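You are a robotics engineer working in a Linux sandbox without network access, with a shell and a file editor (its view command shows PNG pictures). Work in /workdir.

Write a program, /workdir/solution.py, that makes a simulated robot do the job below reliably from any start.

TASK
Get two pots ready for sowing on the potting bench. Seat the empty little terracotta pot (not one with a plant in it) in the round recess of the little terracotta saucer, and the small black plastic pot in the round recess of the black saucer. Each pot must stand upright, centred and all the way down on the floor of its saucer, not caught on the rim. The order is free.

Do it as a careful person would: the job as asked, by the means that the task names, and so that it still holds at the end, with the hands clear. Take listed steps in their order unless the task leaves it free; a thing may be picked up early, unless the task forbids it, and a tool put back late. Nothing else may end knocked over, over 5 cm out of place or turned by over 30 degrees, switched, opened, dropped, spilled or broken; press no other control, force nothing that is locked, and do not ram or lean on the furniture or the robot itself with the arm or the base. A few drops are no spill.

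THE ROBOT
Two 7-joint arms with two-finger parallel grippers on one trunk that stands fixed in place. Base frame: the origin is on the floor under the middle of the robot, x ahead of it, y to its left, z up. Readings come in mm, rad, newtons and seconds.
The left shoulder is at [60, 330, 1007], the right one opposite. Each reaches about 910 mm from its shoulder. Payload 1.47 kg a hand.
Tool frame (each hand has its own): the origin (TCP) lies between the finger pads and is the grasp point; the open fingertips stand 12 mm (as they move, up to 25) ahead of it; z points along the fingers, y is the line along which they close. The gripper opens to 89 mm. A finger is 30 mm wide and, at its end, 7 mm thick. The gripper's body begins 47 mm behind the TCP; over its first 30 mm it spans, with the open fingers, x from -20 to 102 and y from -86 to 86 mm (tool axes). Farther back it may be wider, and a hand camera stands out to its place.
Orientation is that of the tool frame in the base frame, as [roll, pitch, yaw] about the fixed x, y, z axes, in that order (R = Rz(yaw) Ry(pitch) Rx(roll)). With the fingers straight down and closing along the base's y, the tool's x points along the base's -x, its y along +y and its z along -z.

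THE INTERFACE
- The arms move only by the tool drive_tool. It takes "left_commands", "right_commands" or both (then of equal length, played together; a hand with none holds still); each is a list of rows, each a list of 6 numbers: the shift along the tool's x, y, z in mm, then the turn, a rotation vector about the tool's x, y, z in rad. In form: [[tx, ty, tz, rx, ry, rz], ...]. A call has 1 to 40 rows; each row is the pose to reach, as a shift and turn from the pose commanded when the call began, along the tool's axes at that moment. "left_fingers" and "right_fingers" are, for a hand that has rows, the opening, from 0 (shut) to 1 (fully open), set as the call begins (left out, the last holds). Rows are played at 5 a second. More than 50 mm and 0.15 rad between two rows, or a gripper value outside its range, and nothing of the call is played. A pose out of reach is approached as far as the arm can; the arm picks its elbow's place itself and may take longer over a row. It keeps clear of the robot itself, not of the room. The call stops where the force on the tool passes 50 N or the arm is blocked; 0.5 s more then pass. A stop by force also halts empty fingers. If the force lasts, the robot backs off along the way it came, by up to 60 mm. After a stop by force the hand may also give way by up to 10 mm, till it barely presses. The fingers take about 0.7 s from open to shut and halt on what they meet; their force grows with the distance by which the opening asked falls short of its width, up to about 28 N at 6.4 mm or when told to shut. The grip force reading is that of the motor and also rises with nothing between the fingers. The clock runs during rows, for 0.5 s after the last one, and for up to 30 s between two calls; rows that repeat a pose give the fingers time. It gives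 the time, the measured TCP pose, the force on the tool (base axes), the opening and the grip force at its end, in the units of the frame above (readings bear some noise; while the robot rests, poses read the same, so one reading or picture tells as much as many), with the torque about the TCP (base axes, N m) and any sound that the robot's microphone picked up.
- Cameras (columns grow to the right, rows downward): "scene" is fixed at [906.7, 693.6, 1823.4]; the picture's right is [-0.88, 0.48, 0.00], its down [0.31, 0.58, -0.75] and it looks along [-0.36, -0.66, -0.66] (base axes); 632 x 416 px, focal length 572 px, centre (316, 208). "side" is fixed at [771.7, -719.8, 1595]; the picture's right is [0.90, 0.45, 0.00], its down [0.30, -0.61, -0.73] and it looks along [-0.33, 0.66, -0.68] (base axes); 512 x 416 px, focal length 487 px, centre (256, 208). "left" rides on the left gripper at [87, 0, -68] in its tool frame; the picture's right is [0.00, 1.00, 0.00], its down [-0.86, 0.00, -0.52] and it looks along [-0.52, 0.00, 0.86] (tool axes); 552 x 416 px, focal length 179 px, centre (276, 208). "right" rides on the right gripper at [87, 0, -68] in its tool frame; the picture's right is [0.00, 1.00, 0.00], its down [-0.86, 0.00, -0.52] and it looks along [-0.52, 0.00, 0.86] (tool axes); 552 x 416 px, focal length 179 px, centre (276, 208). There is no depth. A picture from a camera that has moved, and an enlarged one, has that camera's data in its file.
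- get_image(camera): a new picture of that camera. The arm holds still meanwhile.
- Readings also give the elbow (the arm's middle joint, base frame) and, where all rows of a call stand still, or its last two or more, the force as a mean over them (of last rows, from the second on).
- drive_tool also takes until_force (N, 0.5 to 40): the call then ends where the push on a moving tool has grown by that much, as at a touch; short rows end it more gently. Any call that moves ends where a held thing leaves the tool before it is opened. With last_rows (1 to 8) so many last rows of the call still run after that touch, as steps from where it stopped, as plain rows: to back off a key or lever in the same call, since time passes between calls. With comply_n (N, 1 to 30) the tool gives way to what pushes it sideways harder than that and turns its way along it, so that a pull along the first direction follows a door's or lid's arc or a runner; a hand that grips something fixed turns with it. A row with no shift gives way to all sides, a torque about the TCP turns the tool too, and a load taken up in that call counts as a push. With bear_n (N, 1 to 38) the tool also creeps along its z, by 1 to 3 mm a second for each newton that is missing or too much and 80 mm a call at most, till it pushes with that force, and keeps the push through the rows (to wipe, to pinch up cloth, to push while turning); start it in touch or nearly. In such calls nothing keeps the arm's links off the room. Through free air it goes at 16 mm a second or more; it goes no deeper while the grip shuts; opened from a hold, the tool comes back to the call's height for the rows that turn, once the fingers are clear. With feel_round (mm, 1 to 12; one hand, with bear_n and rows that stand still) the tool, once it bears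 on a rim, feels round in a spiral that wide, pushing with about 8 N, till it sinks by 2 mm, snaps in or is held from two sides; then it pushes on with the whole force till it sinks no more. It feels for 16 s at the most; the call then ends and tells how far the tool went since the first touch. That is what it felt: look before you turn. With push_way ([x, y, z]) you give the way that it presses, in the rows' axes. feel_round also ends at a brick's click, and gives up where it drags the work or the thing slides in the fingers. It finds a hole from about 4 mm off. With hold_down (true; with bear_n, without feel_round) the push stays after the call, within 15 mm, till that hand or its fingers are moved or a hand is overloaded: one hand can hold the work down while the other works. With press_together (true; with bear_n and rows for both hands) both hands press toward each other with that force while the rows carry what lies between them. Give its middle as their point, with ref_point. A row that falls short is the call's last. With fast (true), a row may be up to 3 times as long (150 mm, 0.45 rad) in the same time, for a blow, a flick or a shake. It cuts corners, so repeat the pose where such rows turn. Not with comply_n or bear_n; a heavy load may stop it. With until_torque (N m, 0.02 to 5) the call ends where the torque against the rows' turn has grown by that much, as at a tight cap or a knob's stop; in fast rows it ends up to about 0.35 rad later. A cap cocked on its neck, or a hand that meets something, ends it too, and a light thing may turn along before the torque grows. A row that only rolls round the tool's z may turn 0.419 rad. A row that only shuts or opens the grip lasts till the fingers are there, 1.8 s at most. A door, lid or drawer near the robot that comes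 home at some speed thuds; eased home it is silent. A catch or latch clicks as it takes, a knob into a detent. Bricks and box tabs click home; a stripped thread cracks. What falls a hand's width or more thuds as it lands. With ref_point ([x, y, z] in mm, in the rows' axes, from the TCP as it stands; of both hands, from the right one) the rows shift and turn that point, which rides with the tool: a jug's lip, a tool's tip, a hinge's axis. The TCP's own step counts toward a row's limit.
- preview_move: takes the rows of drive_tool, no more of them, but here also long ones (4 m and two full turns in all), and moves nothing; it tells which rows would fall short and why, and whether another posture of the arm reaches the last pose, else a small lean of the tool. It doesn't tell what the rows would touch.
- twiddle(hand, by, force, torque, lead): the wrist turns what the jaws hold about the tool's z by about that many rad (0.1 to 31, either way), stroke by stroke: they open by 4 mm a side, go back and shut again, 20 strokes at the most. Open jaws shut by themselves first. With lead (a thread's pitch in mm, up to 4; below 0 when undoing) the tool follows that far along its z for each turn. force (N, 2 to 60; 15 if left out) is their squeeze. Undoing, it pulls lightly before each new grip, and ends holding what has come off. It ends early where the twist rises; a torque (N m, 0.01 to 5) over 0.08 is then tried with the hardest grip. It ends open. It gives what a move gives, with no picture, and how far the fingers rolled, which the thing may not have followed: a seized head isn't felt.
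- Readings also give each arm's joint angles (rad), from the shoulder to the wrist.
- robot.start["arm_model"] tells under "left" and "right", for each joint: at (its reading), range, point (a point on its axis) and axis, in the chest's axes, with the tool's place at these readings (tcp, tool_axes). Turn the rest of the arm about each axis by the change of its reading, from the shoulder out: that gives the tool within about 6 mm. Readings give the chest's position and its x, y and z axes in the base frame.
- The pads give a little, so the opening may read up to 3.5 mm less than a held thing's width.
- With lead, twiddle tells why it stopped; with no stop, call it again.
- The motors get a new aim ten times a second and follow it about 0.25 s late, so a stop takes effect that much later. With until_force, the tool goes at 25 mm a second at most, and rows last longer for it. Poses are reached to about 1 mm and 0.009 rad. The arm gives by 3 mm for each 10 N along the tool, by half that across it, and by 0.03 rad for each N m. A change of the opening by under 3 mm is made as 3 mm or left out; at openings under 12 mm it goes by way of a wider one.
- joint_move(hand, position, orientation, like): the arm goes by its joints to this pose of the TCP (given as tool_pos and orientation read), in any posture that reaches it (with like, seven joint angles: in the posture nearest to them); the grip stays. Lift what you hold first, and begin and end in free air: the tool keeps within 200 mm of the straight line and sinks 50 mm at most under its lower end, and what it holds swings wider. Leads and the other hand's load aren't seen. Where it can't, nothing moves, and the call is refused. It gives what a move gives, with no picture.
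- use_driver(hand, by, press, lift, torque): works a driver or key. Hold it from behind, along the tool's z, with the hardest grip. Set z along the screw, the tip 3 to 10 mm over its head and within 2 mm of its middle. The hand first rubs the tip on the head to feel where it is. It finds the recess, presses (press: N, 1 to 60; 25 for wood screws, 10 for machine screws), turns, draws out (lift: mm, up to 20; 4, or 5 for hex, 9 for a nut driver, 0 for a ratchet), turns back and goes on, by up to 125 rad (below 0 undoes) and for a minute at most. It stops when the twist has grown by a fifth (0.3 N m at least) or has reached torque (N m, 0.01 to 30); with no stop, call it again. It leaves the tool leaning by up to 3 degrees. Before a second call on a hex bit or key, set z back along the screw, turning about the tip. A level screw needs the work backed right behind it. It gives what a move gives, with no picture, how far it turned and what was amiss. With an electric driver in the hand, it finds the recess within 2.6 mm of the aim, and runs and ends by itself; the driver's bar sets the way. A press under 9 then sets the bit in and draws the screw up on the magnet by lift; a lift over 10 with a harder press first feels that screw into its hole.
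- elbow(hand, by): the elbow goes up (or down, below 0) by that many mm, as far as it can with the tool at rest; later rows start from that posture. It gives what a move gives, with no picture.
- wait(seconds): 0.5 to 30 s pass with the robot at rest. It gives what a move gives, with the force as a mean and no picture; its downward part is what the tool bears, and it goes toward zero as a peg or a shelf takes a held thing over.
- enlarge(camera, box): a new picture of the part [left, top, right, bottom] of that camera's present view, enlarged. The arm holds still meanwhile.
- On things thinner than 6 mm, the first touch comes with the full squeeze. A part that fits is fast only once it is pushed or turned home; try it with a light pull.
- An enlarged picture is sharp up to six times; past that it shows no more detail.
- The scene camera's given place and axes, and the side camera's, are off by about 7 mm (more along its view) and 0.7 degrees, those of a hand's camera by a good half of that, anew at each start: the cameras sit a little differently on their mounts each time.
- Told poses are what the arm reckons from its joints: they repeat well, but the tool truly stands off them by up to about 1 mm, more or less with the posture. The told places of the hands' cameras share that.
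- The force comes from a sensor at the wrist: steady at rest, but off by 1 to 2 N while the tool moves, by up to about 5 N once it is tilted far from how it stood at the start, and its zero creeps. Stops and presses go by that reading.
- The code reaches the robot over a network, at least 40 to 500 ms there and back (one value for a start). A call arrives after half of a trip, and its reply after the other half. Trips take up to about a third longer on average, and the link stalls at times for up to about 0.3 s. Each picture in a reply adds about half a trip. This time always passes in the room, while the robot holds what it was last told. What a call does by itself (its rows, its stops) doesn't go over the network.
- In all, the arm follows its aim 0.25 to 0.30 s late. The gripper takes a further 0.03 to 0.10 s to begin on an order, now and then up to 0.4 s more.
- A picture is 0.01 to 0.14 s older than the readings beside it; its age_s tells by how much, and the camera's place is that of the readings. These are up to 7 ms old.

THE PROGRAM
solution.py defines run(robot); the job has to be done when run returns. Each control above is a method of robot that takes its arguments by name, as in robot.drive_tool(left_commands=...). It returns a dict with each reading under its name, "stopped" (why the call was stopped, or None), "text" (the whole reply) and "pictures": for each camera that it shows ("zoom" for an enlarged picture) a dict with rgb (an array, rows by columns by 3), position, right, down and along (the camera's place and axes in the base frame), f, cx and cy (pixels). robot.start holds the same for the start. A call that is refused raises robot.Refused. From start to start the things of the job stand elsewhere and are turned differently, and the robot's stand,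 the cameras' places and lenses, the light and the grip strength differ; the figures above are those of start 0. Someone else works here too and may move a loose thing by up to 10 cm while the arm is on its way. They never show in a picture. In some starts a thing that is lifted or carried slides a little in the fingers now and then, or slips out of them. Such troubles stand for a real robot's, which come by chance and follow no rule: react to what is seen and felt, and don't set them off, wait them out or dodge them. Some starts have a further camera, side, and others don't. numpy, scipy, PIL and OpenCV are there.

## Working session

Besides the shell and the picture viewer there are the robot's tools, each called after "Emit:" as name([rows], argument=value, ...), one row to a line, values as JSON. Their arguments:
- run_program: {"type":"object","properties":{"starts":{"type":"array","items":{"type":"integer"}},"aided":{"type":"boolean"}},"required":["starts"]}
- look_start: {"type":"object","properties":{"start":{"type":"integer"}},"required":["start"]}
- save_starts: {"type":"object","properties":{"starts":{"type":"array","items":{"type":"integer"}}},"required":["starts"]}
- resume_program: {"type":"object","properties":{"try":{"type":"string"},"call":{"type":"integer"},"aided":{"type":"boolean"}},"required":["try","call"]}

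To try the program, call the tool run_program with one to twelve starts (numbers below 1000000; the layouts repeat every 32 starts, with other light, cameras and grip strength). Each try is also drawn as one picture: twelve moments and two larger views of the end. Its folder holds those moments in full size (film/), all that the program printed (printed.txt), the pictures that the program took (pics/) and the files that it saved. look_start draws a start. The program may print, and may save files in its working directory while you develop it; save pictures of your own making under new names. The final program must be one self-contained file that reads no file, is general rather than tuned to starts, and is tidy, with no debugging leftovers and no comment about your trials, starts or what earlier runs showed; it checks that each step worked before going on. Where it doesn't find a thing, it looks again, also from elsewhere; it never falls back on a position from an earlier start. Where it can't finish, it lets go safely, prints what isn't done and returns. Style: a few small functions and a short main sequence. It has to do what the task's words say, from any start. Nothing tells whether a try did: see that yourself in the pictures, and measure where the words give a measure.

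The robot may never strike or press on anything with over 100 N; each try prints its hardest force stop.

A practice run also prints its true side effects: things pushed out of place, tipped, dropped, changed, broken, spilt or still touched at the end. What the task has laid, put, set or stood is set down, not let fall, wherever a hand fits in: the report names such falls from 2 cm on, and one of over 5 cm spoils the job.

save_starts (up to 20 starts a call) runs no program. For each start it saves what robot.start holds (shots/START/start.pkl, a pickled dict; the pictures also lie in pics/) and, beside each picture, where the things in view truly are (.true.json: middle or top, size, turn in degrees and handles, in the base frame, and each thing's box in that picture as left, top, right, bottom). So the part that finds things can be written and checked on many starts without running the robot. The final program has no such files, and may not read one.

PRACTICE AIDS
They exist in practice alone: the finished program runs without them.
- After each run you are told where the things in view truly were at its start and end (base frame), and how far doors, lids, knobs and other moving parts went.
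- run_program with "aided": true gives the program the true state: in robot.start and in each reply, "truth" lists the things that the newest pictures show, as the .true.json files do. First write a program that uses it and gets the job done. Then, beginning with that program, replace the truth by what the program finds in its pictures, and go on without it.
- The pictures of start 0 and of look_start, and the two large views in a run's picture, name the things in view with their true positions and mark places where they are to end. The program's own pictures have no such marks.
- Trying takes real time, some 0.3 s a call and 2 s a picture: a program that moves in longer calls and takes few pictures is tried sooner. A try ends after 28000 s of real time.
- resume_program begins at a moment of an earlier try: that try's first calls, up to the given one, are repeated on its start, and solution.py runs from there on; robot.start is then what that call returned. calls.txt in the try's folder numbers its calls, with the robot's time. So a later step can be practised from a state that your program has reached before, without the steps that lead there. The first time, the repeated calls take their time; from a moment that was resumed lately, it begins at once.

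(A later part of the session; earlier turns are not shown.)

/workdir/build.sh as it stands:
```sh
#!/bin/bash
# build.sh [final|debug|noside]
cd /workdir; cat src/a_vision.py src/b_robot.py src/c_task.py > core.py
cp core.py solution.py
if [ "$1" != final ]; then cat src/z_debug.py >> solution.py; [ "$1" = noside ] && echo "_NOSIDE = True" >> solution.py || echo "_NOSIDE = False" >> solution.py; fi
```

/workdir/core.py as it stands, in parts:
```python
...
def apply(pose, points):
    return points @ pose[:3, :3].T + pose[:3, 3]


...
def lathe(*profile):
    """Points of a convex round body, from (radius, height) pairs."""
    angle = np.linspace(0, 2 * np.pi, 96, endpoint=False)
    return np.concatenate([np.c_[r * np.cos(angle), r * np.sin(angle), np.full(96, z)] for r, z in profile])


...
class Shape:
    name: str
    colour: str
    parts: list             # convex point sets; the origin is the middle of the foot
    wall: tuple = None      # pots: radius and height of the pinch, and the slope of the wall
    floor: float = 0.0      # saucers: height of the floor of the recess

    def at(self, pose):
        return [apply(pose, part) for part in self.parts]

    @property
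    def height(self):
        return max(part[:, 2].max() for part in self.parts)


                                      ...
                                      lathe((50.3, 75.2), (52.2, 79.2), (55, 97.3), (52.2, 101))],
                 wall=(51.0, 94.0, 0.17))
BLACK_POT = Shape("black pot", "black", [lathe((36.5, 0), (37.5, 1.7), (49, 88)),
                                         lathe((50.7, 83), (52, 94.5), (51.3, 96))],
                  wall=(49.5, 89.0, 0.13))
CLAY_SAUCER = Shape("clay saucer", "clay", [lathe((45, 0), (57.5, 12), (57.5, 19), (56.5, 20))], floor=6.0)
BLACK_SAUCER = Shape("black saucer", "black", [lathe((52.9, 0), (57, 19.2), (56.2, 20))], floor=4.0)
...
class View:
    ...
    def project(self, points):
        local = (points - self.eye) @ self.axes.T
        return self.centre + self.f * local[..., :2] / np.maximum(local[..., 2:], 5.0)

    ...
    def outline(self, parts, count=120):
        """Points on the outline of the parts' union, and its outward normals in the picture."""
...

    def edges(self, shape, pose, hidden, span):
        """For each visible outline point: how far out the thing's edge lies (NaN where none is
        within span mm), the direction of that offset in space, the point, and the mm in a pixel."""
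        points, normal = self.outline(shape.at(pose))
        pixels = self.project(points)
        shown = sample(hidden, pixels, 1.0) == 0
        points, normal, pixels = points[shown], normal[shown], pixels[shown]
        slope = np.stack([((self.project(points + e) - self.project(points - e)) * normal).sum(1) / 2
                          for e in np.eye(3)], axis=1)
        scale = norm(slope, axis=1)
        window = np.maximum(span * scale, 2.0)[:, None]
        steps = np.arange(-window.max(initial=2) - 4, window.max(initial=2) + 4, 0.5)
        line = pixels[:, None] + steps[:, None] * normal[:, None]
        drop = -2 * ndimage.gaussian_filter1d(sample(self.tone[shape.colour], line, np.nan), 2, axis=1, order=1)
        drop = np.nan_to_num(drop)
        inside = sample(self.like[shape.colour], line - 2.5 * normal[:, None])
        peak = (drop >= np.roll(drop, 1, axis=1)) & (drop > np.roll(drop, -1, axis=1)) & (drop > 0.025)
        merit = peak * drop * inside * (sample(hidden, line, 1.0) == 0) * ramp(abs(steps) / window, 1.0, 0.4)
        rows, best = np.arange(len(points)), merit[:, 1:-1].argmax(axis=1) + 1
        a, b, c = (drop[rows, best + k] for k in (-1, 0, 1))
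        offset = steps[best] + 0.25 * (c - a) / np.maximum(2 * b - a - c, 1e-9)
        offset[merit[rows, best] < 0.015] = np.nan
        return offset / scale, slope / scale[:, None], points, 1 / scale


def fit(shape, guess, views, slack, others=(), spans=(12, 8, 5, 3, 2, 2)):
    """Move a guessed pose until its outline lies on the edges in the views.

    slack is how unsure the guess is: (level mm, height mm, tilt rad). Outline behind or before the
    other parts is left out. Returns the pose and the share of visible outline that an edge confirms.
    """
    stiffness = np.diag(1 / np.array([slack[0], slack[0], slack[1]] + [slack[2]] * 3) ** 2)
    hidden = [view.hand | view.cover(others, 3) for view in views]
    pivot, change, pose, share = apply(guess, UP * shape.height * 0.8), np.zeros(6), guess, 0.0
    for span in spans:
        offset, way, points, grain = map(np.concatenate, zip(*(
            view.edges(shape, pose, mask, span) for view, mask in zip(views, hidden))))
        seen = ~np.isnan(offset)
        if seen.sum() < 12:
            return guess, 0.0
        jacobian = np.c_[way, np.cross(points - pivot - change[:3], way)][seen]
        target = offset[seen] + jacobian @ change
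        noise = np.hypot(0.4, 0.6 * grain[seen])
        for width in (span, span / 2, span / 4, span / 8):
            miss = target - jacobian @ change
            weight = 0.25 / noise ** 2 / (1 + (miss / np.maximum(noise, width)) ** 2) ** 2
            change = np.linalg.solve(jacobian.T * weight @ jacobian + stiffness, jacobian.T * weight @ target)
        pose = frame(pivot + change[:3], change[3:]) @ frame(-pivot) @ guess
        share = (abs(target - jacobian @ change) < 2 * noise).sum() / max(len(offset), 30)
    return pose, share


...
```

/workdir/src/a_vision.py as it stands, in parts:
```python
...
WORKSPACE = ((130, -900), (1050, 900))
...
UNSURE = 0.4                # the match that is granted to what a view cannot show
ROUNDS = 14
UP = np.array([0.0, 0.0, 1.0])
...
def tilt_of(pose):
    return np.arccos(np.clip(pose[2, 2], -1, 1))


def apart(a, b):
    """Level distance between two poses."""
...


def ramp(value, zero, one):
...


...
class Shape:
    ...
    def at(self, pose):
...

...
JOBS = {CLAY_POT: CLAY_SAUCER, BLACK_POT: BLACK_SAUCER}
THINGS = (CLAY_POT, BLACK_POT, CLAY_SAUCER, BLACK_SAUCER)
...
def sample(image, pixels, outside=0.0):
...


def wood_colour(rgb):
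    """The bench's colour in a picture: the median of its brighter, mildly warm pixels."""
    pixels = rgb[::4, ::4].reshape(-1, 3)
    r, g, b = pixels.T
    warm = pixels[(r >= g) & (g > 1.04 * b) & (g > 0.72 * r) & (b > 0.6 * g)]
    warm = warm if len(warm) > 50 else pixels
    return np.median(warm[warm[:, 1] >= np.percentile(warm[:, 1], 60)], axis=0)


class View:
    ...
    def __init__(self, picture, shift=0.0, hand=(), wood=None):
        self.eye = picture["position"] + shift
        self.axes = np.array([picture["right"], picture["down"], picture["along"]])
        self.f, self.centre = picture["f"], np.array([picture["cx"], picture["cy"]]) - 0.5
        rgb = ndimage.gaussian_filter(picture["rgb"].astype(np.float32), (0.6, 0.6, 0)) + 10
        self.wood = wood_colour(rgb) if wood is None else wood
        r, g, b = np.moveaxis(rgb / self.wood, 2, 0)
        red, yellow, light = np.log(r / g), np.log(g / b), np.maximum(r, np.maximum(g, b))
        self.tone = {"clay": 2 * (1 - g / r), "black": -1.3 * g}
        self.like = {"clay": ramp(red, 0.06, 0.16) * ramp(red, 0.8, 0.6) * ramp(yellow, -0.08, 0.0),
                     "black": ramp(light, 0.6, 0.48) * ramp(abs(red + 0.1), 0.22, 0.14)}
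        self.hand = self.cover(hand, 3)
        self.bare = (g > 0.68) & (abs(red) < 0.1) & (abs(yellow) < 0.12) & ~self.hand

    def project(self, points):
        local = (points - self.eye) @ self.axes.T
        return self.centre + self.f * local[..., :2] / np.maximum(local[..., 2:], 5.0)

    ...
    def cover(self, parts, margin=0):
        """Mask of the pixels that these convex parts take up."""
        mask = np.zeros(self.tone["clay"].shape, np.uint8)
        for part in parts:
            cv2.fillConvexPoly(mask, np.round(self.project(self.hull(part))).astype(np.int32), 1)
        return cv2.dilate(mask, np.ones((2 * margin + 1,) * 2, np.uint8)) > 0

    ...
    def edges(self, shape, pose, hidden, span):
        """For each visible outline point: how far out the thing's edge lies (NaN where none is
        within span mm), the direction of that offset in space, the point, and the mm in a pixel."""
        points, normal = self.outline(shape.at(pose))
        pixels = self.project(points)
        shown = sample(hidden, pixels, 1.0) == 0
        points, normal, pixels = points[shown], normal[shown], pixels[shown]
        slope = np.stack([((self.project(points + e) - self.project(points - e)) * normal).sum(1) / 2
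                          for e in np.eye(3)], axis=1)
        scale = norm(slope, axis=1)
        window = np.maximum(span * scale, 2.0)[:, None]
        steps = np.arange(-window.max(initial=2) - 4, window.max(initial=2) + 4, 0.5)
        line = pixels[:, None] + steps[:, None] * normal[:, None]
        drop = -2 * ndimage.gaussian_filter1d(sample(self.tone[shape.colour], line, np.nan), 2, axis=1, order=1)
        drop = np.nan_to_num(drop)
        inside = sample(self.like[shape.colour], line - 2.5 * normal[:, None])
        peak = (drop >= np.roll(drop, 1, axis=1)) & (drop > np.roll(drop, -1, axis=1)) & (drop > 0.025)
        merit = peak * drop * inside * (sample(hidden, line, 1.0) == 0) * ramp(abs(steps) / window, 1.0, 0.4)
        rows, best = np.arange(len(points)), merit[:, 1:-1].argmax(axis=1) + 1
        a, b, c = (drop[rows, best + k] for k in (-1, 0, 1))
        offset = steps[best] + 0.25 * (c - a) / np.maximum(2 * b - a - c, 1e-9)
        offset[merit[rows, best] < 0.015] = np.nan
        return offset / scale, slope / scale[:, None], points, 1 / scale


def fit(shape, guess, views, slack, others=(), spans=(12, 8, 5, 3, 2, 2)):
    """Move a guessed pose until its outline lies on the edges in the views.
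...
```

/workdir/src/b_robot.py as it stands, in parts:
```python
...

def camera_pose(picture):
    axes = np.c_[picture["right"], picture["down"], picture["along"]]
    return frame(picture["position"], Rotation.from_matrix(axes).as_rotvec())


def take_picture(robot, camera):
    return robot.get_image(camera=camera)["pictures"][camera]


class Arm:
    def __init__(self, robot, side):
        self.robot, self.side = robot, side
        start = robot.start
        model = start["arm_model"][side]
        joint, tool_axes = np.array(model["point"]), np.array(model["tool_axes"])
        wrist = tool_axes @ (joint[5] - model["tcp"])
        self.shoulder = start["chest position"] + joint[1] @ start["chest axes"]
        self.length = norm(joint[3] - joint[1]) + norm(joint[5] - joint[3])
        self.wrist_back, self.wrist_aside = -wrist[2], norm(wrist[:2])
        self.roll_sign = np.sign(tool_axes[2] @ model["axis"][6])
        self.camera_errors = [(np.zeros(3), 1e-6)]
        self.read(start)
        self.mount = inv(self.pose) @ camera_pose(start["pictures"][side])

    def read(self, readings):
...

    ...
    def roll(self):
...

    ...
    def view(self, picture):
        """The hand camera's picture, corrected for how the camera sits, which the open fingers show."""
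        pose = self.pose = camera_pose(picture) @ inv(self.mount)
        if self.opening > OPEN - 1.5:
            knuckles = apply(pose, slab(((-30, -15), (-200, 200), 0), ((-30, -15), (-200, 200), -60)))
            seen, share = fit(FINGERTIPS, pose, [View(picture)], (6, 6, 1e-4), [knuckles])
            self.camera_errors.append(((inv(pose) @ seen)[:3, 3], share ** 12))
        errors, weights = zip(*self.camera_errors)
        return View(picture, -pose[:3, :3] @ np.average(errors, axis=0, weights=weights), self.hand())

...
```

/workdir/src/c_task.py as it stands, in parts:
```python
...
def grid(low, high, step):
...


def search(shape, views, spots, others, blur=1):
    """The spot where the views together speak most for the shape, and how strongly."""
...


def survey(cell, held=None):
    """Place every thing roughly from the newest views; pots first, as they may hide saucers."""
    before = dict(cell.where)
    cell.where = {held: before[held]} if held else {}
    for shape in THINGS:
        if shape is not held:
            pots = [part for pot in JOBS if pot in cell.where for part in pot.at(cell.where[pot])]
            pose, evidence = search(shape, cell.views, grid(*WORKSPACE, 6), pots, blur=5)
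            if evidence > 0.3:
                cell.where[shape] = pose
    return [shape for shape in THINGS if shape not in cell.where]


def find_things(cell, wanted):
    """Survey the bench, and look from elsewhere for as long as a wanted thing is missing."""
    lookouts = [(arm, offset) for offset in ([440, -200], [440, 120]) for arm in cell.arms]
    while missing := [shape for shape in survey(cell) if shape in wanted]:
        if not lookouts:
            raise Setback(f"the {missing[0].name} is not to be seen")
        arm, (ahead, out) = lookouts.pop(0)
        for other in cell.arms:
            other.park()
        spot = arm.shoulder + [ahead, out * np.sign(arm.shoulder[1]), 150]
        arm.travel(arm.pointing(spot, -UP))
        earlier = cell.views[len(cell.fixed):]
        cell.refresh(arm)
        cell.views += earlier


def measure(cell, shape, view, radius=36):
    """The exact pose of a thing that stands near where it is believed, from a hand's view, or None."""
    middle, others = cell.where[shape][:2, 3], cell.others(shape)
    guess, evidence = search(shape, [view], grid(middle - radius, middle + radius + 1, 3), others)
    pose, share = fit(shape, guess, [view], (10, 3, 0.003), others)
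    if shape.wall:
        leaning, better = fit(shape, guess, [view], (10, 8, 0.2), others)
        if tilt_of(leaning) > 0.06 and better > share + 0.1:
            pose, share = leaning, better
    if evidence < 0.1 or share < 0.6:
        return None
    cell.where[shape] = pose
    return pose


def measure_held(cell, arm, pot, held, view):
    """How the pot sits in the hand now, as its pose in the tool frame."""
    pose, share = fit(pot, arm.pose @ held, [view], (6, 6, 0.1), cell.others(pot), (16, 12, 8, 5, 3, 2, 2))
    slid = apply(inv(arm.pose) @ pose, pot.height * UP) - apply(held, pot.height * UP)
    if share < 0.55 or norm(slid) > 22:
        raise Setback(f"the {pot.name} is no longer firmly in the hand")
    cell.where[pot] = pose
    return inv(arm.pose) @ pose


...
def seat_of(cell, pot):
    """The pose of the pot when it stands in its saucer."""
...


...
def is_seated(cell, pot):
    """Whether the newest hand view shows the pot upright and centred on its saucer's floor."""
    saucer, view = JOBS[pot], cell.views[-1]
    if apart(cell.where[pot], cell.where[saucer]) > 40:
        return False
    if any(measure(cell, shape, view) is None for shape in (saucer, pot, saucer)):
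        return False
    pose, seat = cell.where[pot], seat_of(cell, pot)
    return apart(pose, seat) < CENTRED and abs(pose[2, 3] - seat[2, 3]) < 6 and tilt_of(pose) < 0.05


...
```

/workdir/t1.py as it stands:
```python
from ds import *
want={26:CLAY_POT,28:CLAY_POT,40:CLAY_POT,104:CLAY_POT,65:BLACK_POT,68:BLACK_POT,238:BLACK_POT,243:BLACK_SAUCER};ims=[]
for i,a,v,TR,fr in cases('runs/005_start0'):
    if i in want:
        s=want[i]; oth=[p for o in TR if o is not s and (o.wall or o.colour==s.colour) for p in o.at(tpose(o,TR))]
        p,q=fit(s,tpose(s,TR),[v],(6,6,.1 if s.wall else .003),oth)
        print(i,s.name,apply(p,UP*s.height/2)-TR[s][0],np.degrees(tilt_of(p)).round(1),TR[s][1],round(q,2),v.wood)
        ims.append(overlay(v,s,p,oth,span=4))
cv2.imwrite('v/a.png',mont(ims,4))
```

```bash
cd /workdir; cat > rep.py <<'E'
A='/workdir/src/a_vision.py';B='/workdir/src/b_robot.py';C='/workdir/src/c_task.py';Z='/workdir/src/z_debug.py'
def rep(f,a,b):
    s=open(f).read(); assert s.count(a)==1,(f,a,s.count(a)); open(f,'w').write(s.replace(a,b))
def repfn(f,start,end,b):
    s=open(f).read(); i=s.index(start); j=s.index(end,i+1) if end else len(s); open(f,'w').write(s[:i]+b+s[j:])
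E
python3 - <<'E'
from rep import *
rep(B,'''        self.mount = inv(self.pose) @ camera_pose(start["pictures"][side])\n''','')
repfn(B,'def camera_pose','def take_picture','')
rep(B,'pose = self.pose = camera_pose(picture) @ inv(self.mount)','pose = self.pose')
rep(A,'''    return np.median(warm[warm[:, 1] >= np.percentile(warm[:, 1], 60)], axis=0)''',
'''    r, g, b = np.median(warm[warm[:, 1] >= np.percentile(warm[:, 1], 60)], axis=0)
    return np.array([max(r, 1.1 * g), g, b])    # red is the first to clip in a bright picture''')
repfn(A,'        self.wood = wood_colour','    def project','''        self.wood = wood_colour(rgb) if wood is None else wood
        r, g, b = self.colours = np.moveaxis(rgb / self.wood, 2, 0)
        red, yellow, light = np.log(r / g), np.log(g / b), self.colours.max(axis=0)
        self.like = {"clay": ramp(red, 0.06, 0.15) * ramp(red, 0.8, 0.6) * ramp(yellow, -0.08, 0.0),
                     "black": ramp(light, 0.6, 0.48) * ramp(abs(red + 0.08), 0.25, 0.17)}
        self.hand = self.cover(hand, 3)
        self.bare = (g > 0.68) & (abs(red + 0.02) < 0.12) & (abs(yellow) < 0.12) & ~self.hand

''')
rep(A,'np.zeros(self.tone["clay"].shape, np.uint8)','np.zeros(self.colours.shape[1:], np.uint8)')
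repfn(A,'        drop = -2 * ndimage','        rows, best','''        colours = np.array([sample(channel, line, np.nan) for channel in self.colours])
        change = np.nan_to_num(2 * norm(ndimage.gaussian_filter1d(colours, 1.5, order=1), axis=0))
        inside, outside = (sample(self.like[shape.colour], line + k * normal[:, None]) for k in (-2.5, 2.5))
        peak = (change >= np.roll(change, 1, axis=1)) & (change > np.roll(change, -1, axis=1)) & (change > 0.02)
        merit = peak * np.sqrt(change) * inside * (1.1 - outside) * ramp(abs(steps) / window, 1.0, 0.4)
        merit *= sample(hidden, line, 1.0) == 0
''')
rep(A,'(drop[rows, best + k]','(change[rows, best + k]')
rep(A,'offset[merit[rows, best] < 0.015]','offset[merit[rows, best] < 0.02]')

repfn(C,'def survey(','def find_things','''def around(pose, radius):
    return grid(pose[:2, 3] - radius, pose[:2, 3] + radius + 1, 3)


def survey(cell, held=None):
    """Place every thing roughly from the newest views. Returns the things that were not found."""
    for shape in THINGS:
        if shape is not held:
            pots = [] if shape.wall else [part for pot in JOBS if pot in cell.where for part in pot.at(cell.where[pot])]
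            found = [search(shape, cell.views, grid(*WORKSPACE, 6), pots, blur=5)]
            if shape in cell.where:
                found.append(search(shape, cell.views, around(cell.where[shape], 21), cell.others(shape), blur=9))
            cell.where[shape], evidence = max(found, key=lambda option: option[1])
            if evidence < 0.3:
                del cell.where[shape]
    return [shape for shape in THINGS if shape not in cell.where]


''')
repfn(C,'def measure(','def measure_held','''def measure(cell, shape, view):
    """The exact pose of a thing that stands near where it is believed, from a hand's view, or None."""
    others, spots = cell.others(shape), around(cell.where[shape], 36)
    if JOBS.get(shape) in cell.where and apart(cell.where[shape], seat_of(cell, shape)) < 40:
        spots[..., 2] = seat_of(cell, shape)[2, 3]
    guess, evidence = search(shape, [view], spots, others)
    pose, share = fit(shape, guess, [view], (10, 2, 0.003), others)
    if shape.wall:
        leaning, better = fit(shape, guess, [view], (10, 8, 0.2), others)
        if tilt_of(leaning) > 0.08 and better > share + 0.1:
            pose, share = leaning, better
    if evidence < 0.1 or share < 0.6:
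        return None
    cell.where[shape] = pose
    return pose


''')
rep(C,'''    if any(measure(cell, shape, view) is None for shape in (saucer, pot, saucer)):
        return False''','''    found = [measure(cell, shape, view) for shape in (saucer, pot, saucer, pot)]
    if found[-2] is None or found[-1] is None:
        return False''')
rep(A,'ROUNDS = 14','ROUNDS = 9')
E
./build.sh debug; python3 t1.py
```

```text
26 clay pot [ 0.3 -0.4 -1.3] 1.3 1 0.95 [280.7 255.2 223.2]
28 clay pot [ 0.6  0.1 -1.4] 2.7 2 1.0 [264.6 236.7 200.2]
40 clay pot [ 0.9 -4.  -2.8] 4.0 0 0.9 [289.3 263.  229.9]
65 black pot [ 0.7 -1.  -0.6] 0.4 0 0.99 [286.2 260.1 224.1]
68 black pot [ 0.2 -0.1 -0.6] 0.6 0 0.97 [284.4 258.5 225.9]
104 clay pot [-0.5  0.3 -0.7] 4.6 3 0.92 [274.2 249.3 214.5]
238 black pot [-0.2  1.1 -0.5] 0.2 1 0.93 [285.5 259.5 221.4]
243 black saucer [ 1.3 -0.9 -2. ] 0.0 0 1.0 [264.1 239.5 205.9]
```

View /workdir/v/a.png

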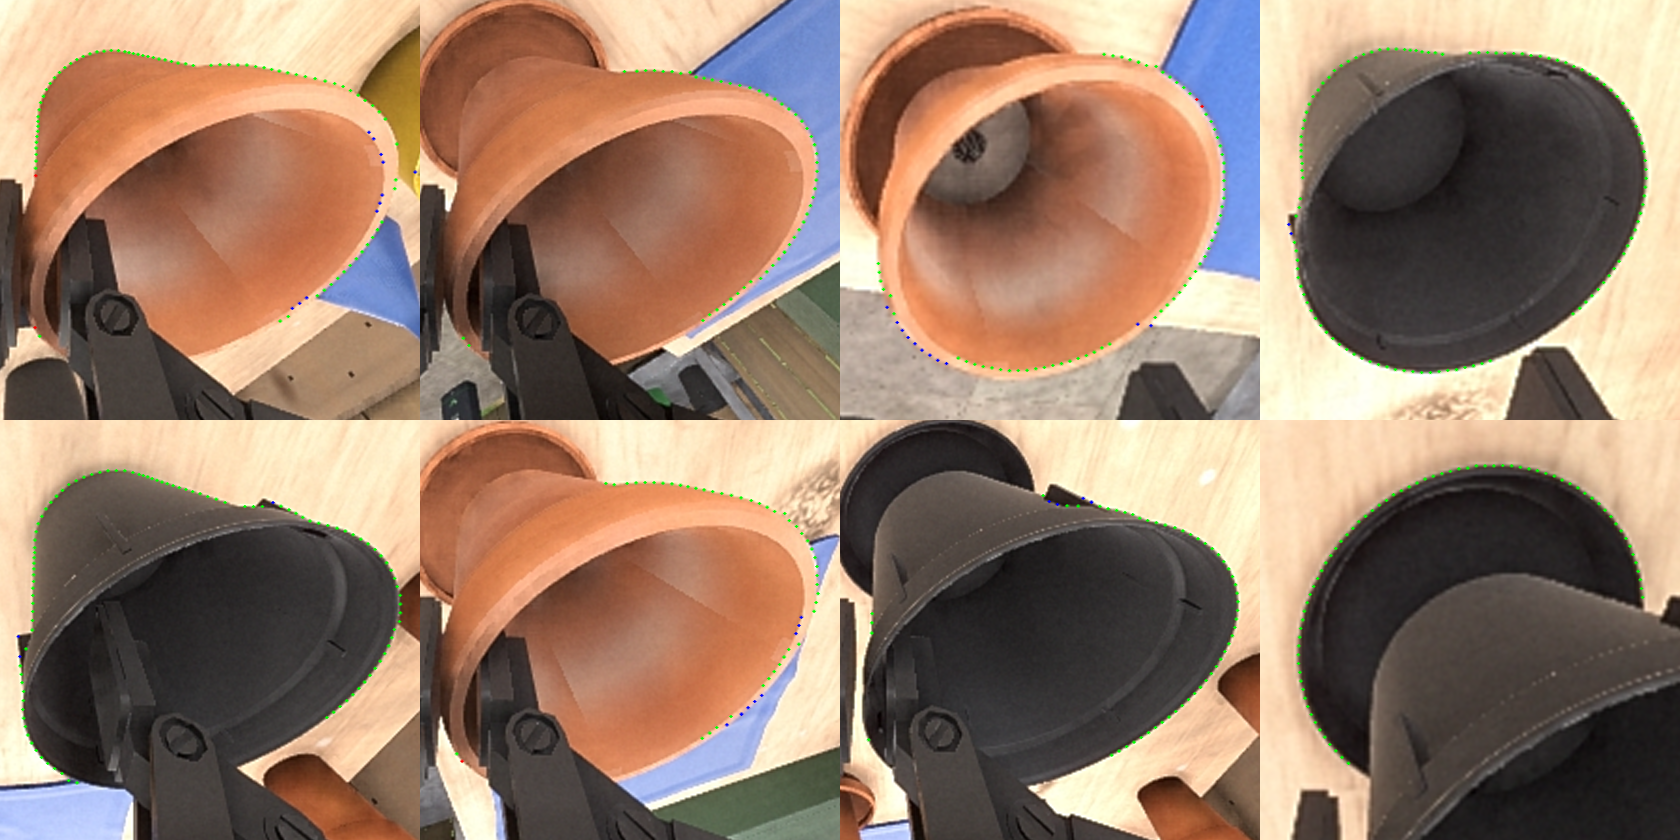

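```bash
cd /workdir; python3 - <<'E'
from rep import *
repfn(A,'    def edges(','def fit(','''    def edges(self, shape, pose, hidden, span):
        """For the visible points of a thing's outline and mouth: how far out the real edge lies (NaN
        where none is within span mm), the way of that offset in space, the point, and the mm in a pixel."""
        traces = [(*self.outline(shape.at(pose)), hidden, False)]
        if shape.mouth:
            traces.append((*self.outline([apply(pose, lathe(shape.mouth))]), self.hand if shape.wall else hidden, True))
        return map(np.concatenate, zip(*(self.trace(*trace, self.like[shape.colour], span) for trace in traces)))

    def trace(self, points, normal, hidden, is_mouth, like, span):
        shown = sample(hidden, self.project(points), 1.0) == 0
        points, normal = points[shown], normal[shown]
        slope = np.stack([((self.project(points + e) - self.project(points - e)) * normal).sum(1) / 2
                          for e in np.eye(3)], axis=1)
        scale = norm(slope, axis=1)
        window = np.maximum(span * scale, 2.0)[:, None]
        steps = np.arange(-window.max(initial=2) - 4, window.max(initial=2) + 4, 0.5)
        line = self.project(points)[:, None] + steps[:, None] * normal[:, None]
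        colours = np.array([sample(channel, line, np.nan) for channel in self.colours])
        rise = np.nan_to_num(2 * ndimage.gaussian_filter1d(colours, 1.5, order=1))
        inside, outside = (sample(like, line + k * normal[:, None]) for k in (-2.5, 2.5))
        if is_mouth:
            change, fitting = np.maximum(rise.sum(axis=0), 0) / 3 ** 0.5, np.maximum(inside, outside)
        else:
            change, fitting = norm(rise, axis=0), inside * (1.1 - outside)
        peak = (change >= np.roll(change, 1, axis=1)) & (change > np.roll(change, -1, axis=1)) & (change > 0.015)
        merit = peak * np.sqrt(change) * fitting * ramp(abs(steps) / window, 1.0, 0.4) * (sample(hidden, line, 1.0) == 0)
        rows, best = np.arange(len(points)), merit[:, 1:-1].argmax(axis=1) + 1
        a, b, c = (change[rows, best + k] for k in (-1, 0, 1))
        offset = steps[best] + 0.25 * (c - a) / np.maximum(2 * b - a - c, 1e-9)
        offset[merit[rows, best] < 0.02] = np.nan
        return offset / scale, slope / scale[:, None], points, 1 / scale


''')
rep(A,'''    wall: tuple = None ''','''    mouth: tuple = None     # radius and height of the rim's inner edge
    wall: tuple = None ''')
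rep(A,'wall=(51.0, 94.0, 0.17))','mouth=(49.3, 100.5), wall=(51.0, 94.0, 0.17))')
rep(A,'wall=(49.5, 89.0, 0.13))','mouth=(51.0, 96.0), wall=(49.5, 89.0, 0.13))')
rep(A,'(56.5, 20))], floor=6.0)','(56.5, 20))], mouth=(52.5, 20.0), floor=6.0)')
E
./build.sh debug; sed -i 's/243:BLACK_SAUCER/30:CLAY_SAUCER/' t1.py; python3 t1.py
```

```text
26 clay pot [ 0.1 -0.5 -1.4] 1.0 1 0.98 [280.7 255.2 223.2]
28 clay pot [-0.1 -0.9 -1.3] 1.2 2 0.98 [264.6 236.7 200.2]
30 clay saucer [-0.6 -0.4  0.5] 0.0 0 0.72 [262.3 228.5 193.6]
40 clay pot [-0.9 -1.2 -0.2] 0.2 0 0.94 [289.3 263.  229.9]
65 black pot [ 0.6 -0.8 -0.3] 0.4 0 0.96 [286.2 260.1 224.1]
68 black pot [ 0.1 -0.  -0.5] 0.6 0 0.94 [284.4 258.5 225.9]
104 clay pot [ 0.3 -0.5 -1.3] 2.9 3 0.98 [274.2 249.3 214.5]
238 black pot [ 0.3  1.4 -1.1] 0.9 1 0.96 [285.5 259.5 221.4]
```

View /workdir/v/a.png

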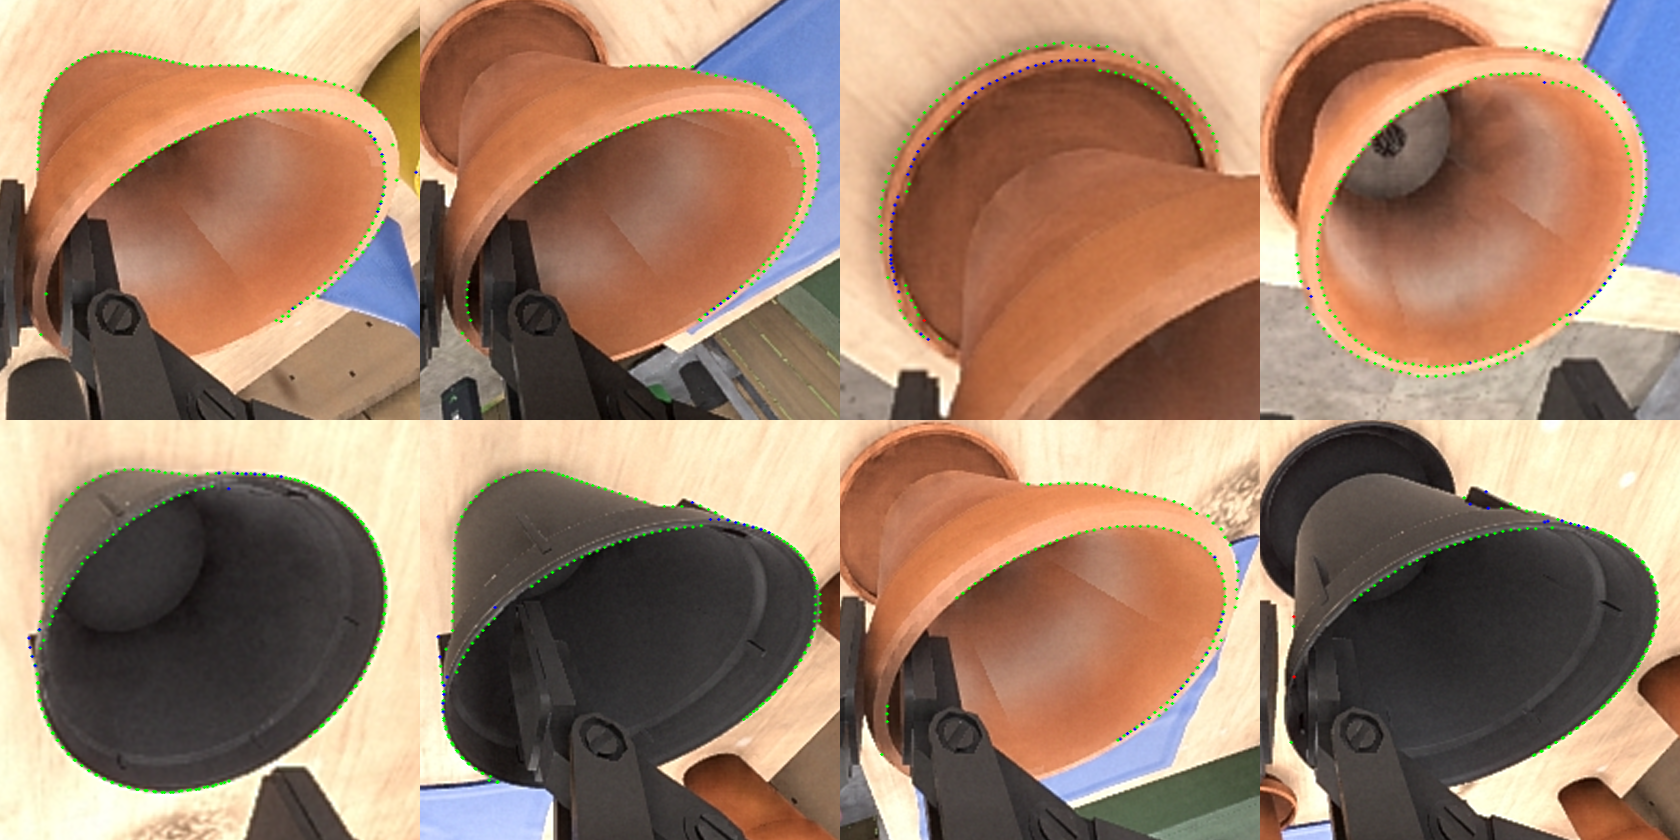

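```bash
cd /workdir && cat build.sh && cat src/a_vision.py
```

```text
#!/bin/bash
# build.sh [final|debug|noside]
cd /workdir; cat src/a_vision.py src/b_robot.py src/c_task.py > core.py
cp core.py solution.py
if [ "$1" != final ]; then cat src/z_debug.py >> solution.py; [ "$1" = noside ] && echo "_NOSIDE = True" >> solution.py || echo "_NOSIDE = False" >> solution.py; fi
"""Seat the empty clay pot and the black plastic pot in their saucers.

Things are found by matching their outlines in the pictures. A pot is pinched by its wall, carried
low over the bench, measured in the hand against its saucer and lowered until it touches.
Lengths are in mm, angles in rad, and poses are 4 x 4 matrices in the base frame.
"""
from dataclasses import dataclass

import cv2
import numpy as np
from numpy.linalg import inv, norm
from scipy import ndimage, sparse
from scipy.sparse.csgraph import dijkstra
from scipy.spatial.transform import Rotation

BENCH = 880.0               # rough height of the bench top; close looks and touch refine it
WORKSPACE = ((130, -900), (1050, 900))
CARRY = 33.0                # a carried pot's foot above the bench: just over the saucers' rims
CRUISE = BENCH + 260        # an empty hand travels this high where its reach allows
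HOVER = 70.0                # how far back from a pinch the hand stops to look
AJAR = 44.0                 # opening with which the fingers straddle a pot's wall
CENTRED = 2.5               # a seated pot is this near to its saucer's middle
UNSURE = 0.4                # the match that is granted to what a view cannot show
ROUNDS = 9
UP = np.array([0.0, 0.0, 1.0])


class Setback(Exception):
    """A step did not work out; the job is taken up again from a fresh look."""


# ---------------------------------------------------------------- geometry

def frame(position=(0, 0, 0), turn=(0, 0, 0)):
    pose = np.eye(4)
    pose[:3, :3] = Rotation.from_rotvec(turn).as_matrix()
    pose[:3, 3] = position
    return pose


def apply(pose, points):
    return points @ pose[:3, :3].T + pose[:3, 3]


def turn_of(pose):
    return Rotation.from_matrix(pose[:3, :3]).as_rotvec()


def tilt_of(pose):
    return np.arccos(np.clip(pose[2, 2], -1, 1))


def apart(a, b):
    """Level distance between two poses."""
    return norm(a[:2, 3] - b[:2, 3])


def ramp(value, zero, one):
    return np.clip((value - zero) / (one - zero), 0, 1)


def lathe(*profile):
    """Points of a convex round body, from (radius, height) pairs."""
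    angle = np.linspace(0, 2 * np.pi, 96, endpoint=False)
    return np.concatenate([np.c_[r * np.cos(angle), r * np.sin(angle), np.full(96, z)] for r, z in profile])


def slab(*levels):
    """Corners of a convex block, from its (x range, y range, z) sections."""
    return np.array([(x, y, z) for xs, ys, z in levels for x in xs for y in ys], float)


@dataclass(eq=False)
class Shape:
    name: str
    colour: str
    parts: list             # convex point sets; the origin is the middle of the foot
    mouth: tuple = None     # radius and height of the rim's inner edge
    wall: tuple = None      # pots: radius and height of the pinch, and the slope of the wall
    floor: float = 0.0      # saucers: height of the floor of the recess

    def at(self, pose):
        return [apply(pose, part) for part in self.parts]

    @property
    def height(self):
        return max(part[:, 2].max() for part in self.parts)


CLAY_POT = Shape("clay pot", "clay", [lathe((31.8, 0), (33.8, 2), (49, 78)),
                                      lathe((50.3, 75.2), (52.2, 79.2), (55, 97.3), (52.2, 101))],
                 mouth=(49.3, 100.5), wall=(51.0, 94.0, 0.17))
BLACK_POT = Shape("black pot", "black", [lathe((36.5, 0), (37.5, 1.7), (49, 88)),
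                                         lathe((50.7, 83), (52, 94.5), (51.3, 96))],
                  mouth=(51.0, 96.0), wall=(49.5, 89.0, 0.13))
CLAY_SAUCER = Shape("clay saucer", "clay", [lathe((45, 0), (57.5, 12), (57.5, 19), (56.5, 20))], mouth=(52.5, 20.0), floor=6.0)
BLACK_SAUCER = Shape("black saucer", "black", [lathe((52.9, 0), (57, 19.2), (56.2, 20))], floor=4.0)
JOBS = {CLAY_POT: CLAY_SAUCER, BLACK_POT: BLACK_SAUCER}
THINGS = (CLAY_POT, BLACK_POT, CLAY_SAUCER, BLACK_SAUCER)

OPEN = 88.8
FINGERTIPS = Shape("fingertips", "black", [slab(((-15, 15), (s * 44.4, s * 51.4), 12),
                                                ((-15, 15), (s * 44.4, s * 54.0), -20)) for s in (-1, 1)])
HAND_POINTS = np.r_[slab(((-15, 15), (-35, 35), 22), ((-15, 15), (-62, 62), -22), ((-20, 40, 102), (-75, 0, 75), -47))]


def hand_parts(opening):
    """Generous blocks round the fingers, their links and the gripper's body, in the tool frame."""
    half, tip = opening / 2, 27 - 13 * (opening / OPEN) ** 2
    parts = [slab(((-20, 30), (-86, 86), -47), ((-20, 30), (-86, 86), -60))]
    for s in (-1, 1):
        parts.append(slab(((-17, 17), (s * (half - 2), s * (half + 10)), tip),
                          ((-17, 17), (s * (half - 2), s * (half + 18)), tip - 45)))
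        parts.append(slab(((-19, 19), (s * (half - 2), s * (half + 32)), tip - 38),
                          ((-19, 19), (0, s * (half + 45)), -60)))
    return parts


# ---------------------------------------------------------------- seeing

def sample(image, pixels, outside=0.0):
    return ndimage.map_coordinates(image, [pixels[..., 1], pixels[..., 0]], order=1, cval=outside, output=float)


def wood_colour(rgb):
    """The bench's colour in a picture: the median of its brighter, mildly warm pixels."""
    pixels = rgb[::4, ::4].reshape(-1, 3)
    r, g, b = pixels.T
    warm = pixels[(r >= g) & (g > 1.04 * b) & (g > 0.72 * r) & (b > 0.6 * g)]
    warm = warm if len(warm) > 50 else pixels
    r, g, b = np.median(warm[warm[:, 1] >= np.percentile(warm[:, 1], 60)], axis=0)
    return np.array([max(r, 1.1 * g), g, b])    # red is the first to clip in a bright picture


class View:
    """A picture with its camera, and how much each pixel looks like clay, black plastic or bench."""

    def __init__(self, picture, shift=0.0, hand=(), wood=None):
        self.eye = picture["position"] + shift
        self.axes = np.array([picture["right"], picture["down"], picture["along"]])
        self.f, self.centre = picture["f"], np.array([picture["cx"], picture["cy"]]) - 0.5
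        rgb = ndimage.gaussian_filter(picture["rgb"].astype(np.float32), (0.6, 0.6, 0)) + 10
        self.wood = wood_colour(rgb) if wood is None else wood
        r, g, b = self.colours = np.moveaxis(rgb / self.wood, 2, 0)
        red, yellow, light = np.log(r / g), np.log(g / b), self.colours.max(axis=0)
        self.like = {"clay": ramp(red, 0.06, 0.15) * ramp(red, 0.8, 0.6) * ramp(yellow, -0.08, 0.0),
                     "black": ramp(light, 0.6, 0.48) * ramp(abs(red + 0.08), 0.25, 0.17)}
        self.hand = self.cover(hand, 3)
        self.bare = (g > 0.68) & (abs(red + 0.02) < 0.12) & (abs(yellow) < 0.12) & ~self.hand

    def project(self, points):
        local = (points - self.eye) @ self.axes.T
        return self.centre + self.f * local[..., :2] / np.maximum(local[..., 2:], 5.0)

    def hull(self, part):
        return part[cv2.convexHull(self.project(part).astype(np.float32), returnPoints=False)[:, 0]]

    def cover(self, parts, margin=0):
        """Mask of the pixels that these convex parts take up."""
        mask = np.zeros(self.colours.shape[1:], np.uint8)
        for part in parts:
            cv2.fillConvexPoly(mask, np.round(self.project(self.hull(part))).astype(np.int32), 1)
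        return cv2.dilate(mask, np.ones((2 * margin + 1,) * 2, np.uint8)) > 0

    def outline(self, parts, count=120):
        """Points on the outline of the parts' union, and its outward normals in the picture."""
        found = []
        for part in parts:
            ring = self.hull(part)
            ring = np.r_[ring, ring[:1]]
            side = np.diff(self.project(ring), axis=0)
            run = np.r_[0, np.cumsum(norm(side, axis=1))]
            at = (np.arange(count) + 0.5) / count * run[-1]
            points = np.stack([np.interp(at, run, ring[:, k]) for k in range(3)], axis=1)
            normal = side[np.searchsorted(run, at) - 1] @ [[0, -1], [1, 0]]
            free = sample(self.cover([p for p in parts if p is not part]), self.project(points)) < 0.5
            found.append(np.c_[points, normal / norm(normal, axis=1, keepdims=True)][free])
        return np.hsplit(np.concatenate(found), [3])

    def edges(self, shape, pose, hidden, span):
        """For the visible points of a thing's outline and mouth: how far out the real edge lies (NaN
        where none is within span mm), the way of that offset in space, the point, and the mm in a pixel."""
        traces = [(*self.outline(shape.at(pose)), hidden, False)]
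        if shape.mouth:
            traces.append((*self.outline([apply(pose, lathe(shape.mouth))]), self.hand if shape.wall else hidden, True))
        return map(np.concatenate, zip(*(self.trace(*trace, self.like[shape.colour], span) for trace in traces)))

    def trace(self, points, normal, hidden, is_mouth, like, span):
        shown = sample(hidden, self.project(points), 1.0) == 0
        points, normal = points[shown], normal[shown]
        slope = np.stack([((self.project(points + e) - self.project(points - e)) * normal).sum(1) / 2
                          for e in np.eye(3)], axis=1)
        scale = norm(slope, axis=1)
        window = np.maximum(span * scale, 2.0)[:, None]
        steps = np.arange(-window.max(initial=2) - 4, window.max(initial=2) + 4, 0.5)
        line = self.project(points)[:, None] + steps[:, None] * normal[:, None]
        colours = np.array([sample(channel, line, np.nan) for channel in self.colours])
        rise = np.nan_to_num(2 * ndimage.gaussian_filter1d(colours, 1.5, order=1))
        inside, outside = (sample(like, line + k * normal[:, None]) for k in (-2.5, 2.5))
        if is_mouth:
            change, fitting = np.maximum(rise.sum(axis=0), 0) / 3 ** 0.5, np.maximum(inside, outside)
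        else:
            change, fitting = norm(rise, axis=0), inside * (1.1 - outside)
        peak = (change >= np.roll(change, 1, axis=1)) & (change > np.roll(change, -1, axis=1)) & (change > 0.015)
        merit = peak * np.sqrt(change) * fitting * ramp(abs(steps) / window, 1.0, 0.4) * (sample(hidden, line, 1.0) == 0)
        rows, best = np.arange(len(points)), merit[:, 1:-1].argmax(axis=1) + 1
        a, b, c = (change[rows, best + k] for k in (-1, 0, 1))
        offset = steps[best] + 0.25 * (c - a) / np.maximum(2 * b - a - c, 1e-9)
        offset[merit[rows, best] < 0.02] = np.nan
        return offset / scale, slope / scale[:, None], points, 1 / scale


def fit(shape, guess, views, slack, others=(), spans=(12, 8, 5, 3, 2, 2)):
    """Move a guessed pose until its outline lies on the edges in the views.

    slack is how unsure the guess is: (level mm, height mm, tilt rad). Outline behind or before the
    other parts is left out. Returns the pose and the share of visible outline that an edge confirms.
    """
    stiffness = np.diag(1 / np.array([slack[0], slack[0], slack[1]] + [slack[2]] * 3) ** 2)
    hidden = [view.hand | view.cover(others, 3) for view in views]
    pivot, change, pose, share = apply(guess, UP * shape.height * 0.8), np.zeros(6), guess, 0.0
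    for span in spans:
        offset, way, points, grain = map(np.concatenate, zip(*(
            view.edges(shape, pose, mask, span) for view, mask in zip(views, hidden))))
        seen = ~np.isnan(offset)
        if seen.sum() < 12:
            return guess, 0.0
        jacobian = np.c_[way, np.cross(points - pivot - change[:3], way)][seen]
        target = offset[seen] + jacobian @ change
        noise = np.hypot(0.4, 0.6 * grain[seen])
        for width in (span, span / 2, span / 4, span / 8):
            miss = target - jacobian @ change
            weight = 0.25 / noise ** 2 / (1 + (miss / np.maximum(noise, width)) ** 2) ** 2
            change = np.linalg.solve(jacobian.T * weight @ jacobian + stiffness, jacobian.T * weight @ target)
        pose = frame(pivot + change[:3], change[3:]) @ frame(-pivot) @ guess
        share = (abs(target - jacobian @ change) < 2 * noise).sum() / max(len(offset), 30)
    return pose, share


def matches(shape, rest, spots, view, others):
    """How well the shape, posed as rest and shifted to each spot, fills its outline in the view:
    1 is a match, 0 is none, and what the view cannot show counts as UNSURE."""
    body = np.concatenate([part[::6] for part in shape.at(rest)])
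    like, hidden = view.like[shape.colour], view.hand | view.cover(others)
    middle = view.project(spots + body.mean(axis=0))
    score = UNSURE * sample(hidden, middle, 1.0)
    likely = sample(ndimage.uniform_filter(like * ~view.hand, 15), middle) > 0.25
    angle = np.linspace(0, 2 * np.pi, 20, endpoint=False)
    for batch in np.array_split(np.flatnonzero(likely), likely.sum() // 2000 + 1):
        pixels = view.project(spots[batch, None] + body)
        corner = np.take_along_axis(pixels, (pixels @ [np.cos(angle), np.sin(angle)]).argmax(1)[..., None], 1)
        edge = np.concatenate([corner, (corner + np.roll(corner, 1, axis=1)) / 2], axis=1)
        ray = edge - edge.mean(axis=1, keepdims=True)
        inner, outer = edge - 0.12 * ray, edge + 0.12 * ray
        agree = sample(like, inner) * (1 - sample(like, outer)) * (0.7 + 0.3 * sample(view.bare, outer + 0.08 * ray))
        score[batch] = np.where(sample(hidden, outer, 1.0) + sample(hidden, edge, 1.0) > 0, UNSURE, agree).mean(1)
    return score
```

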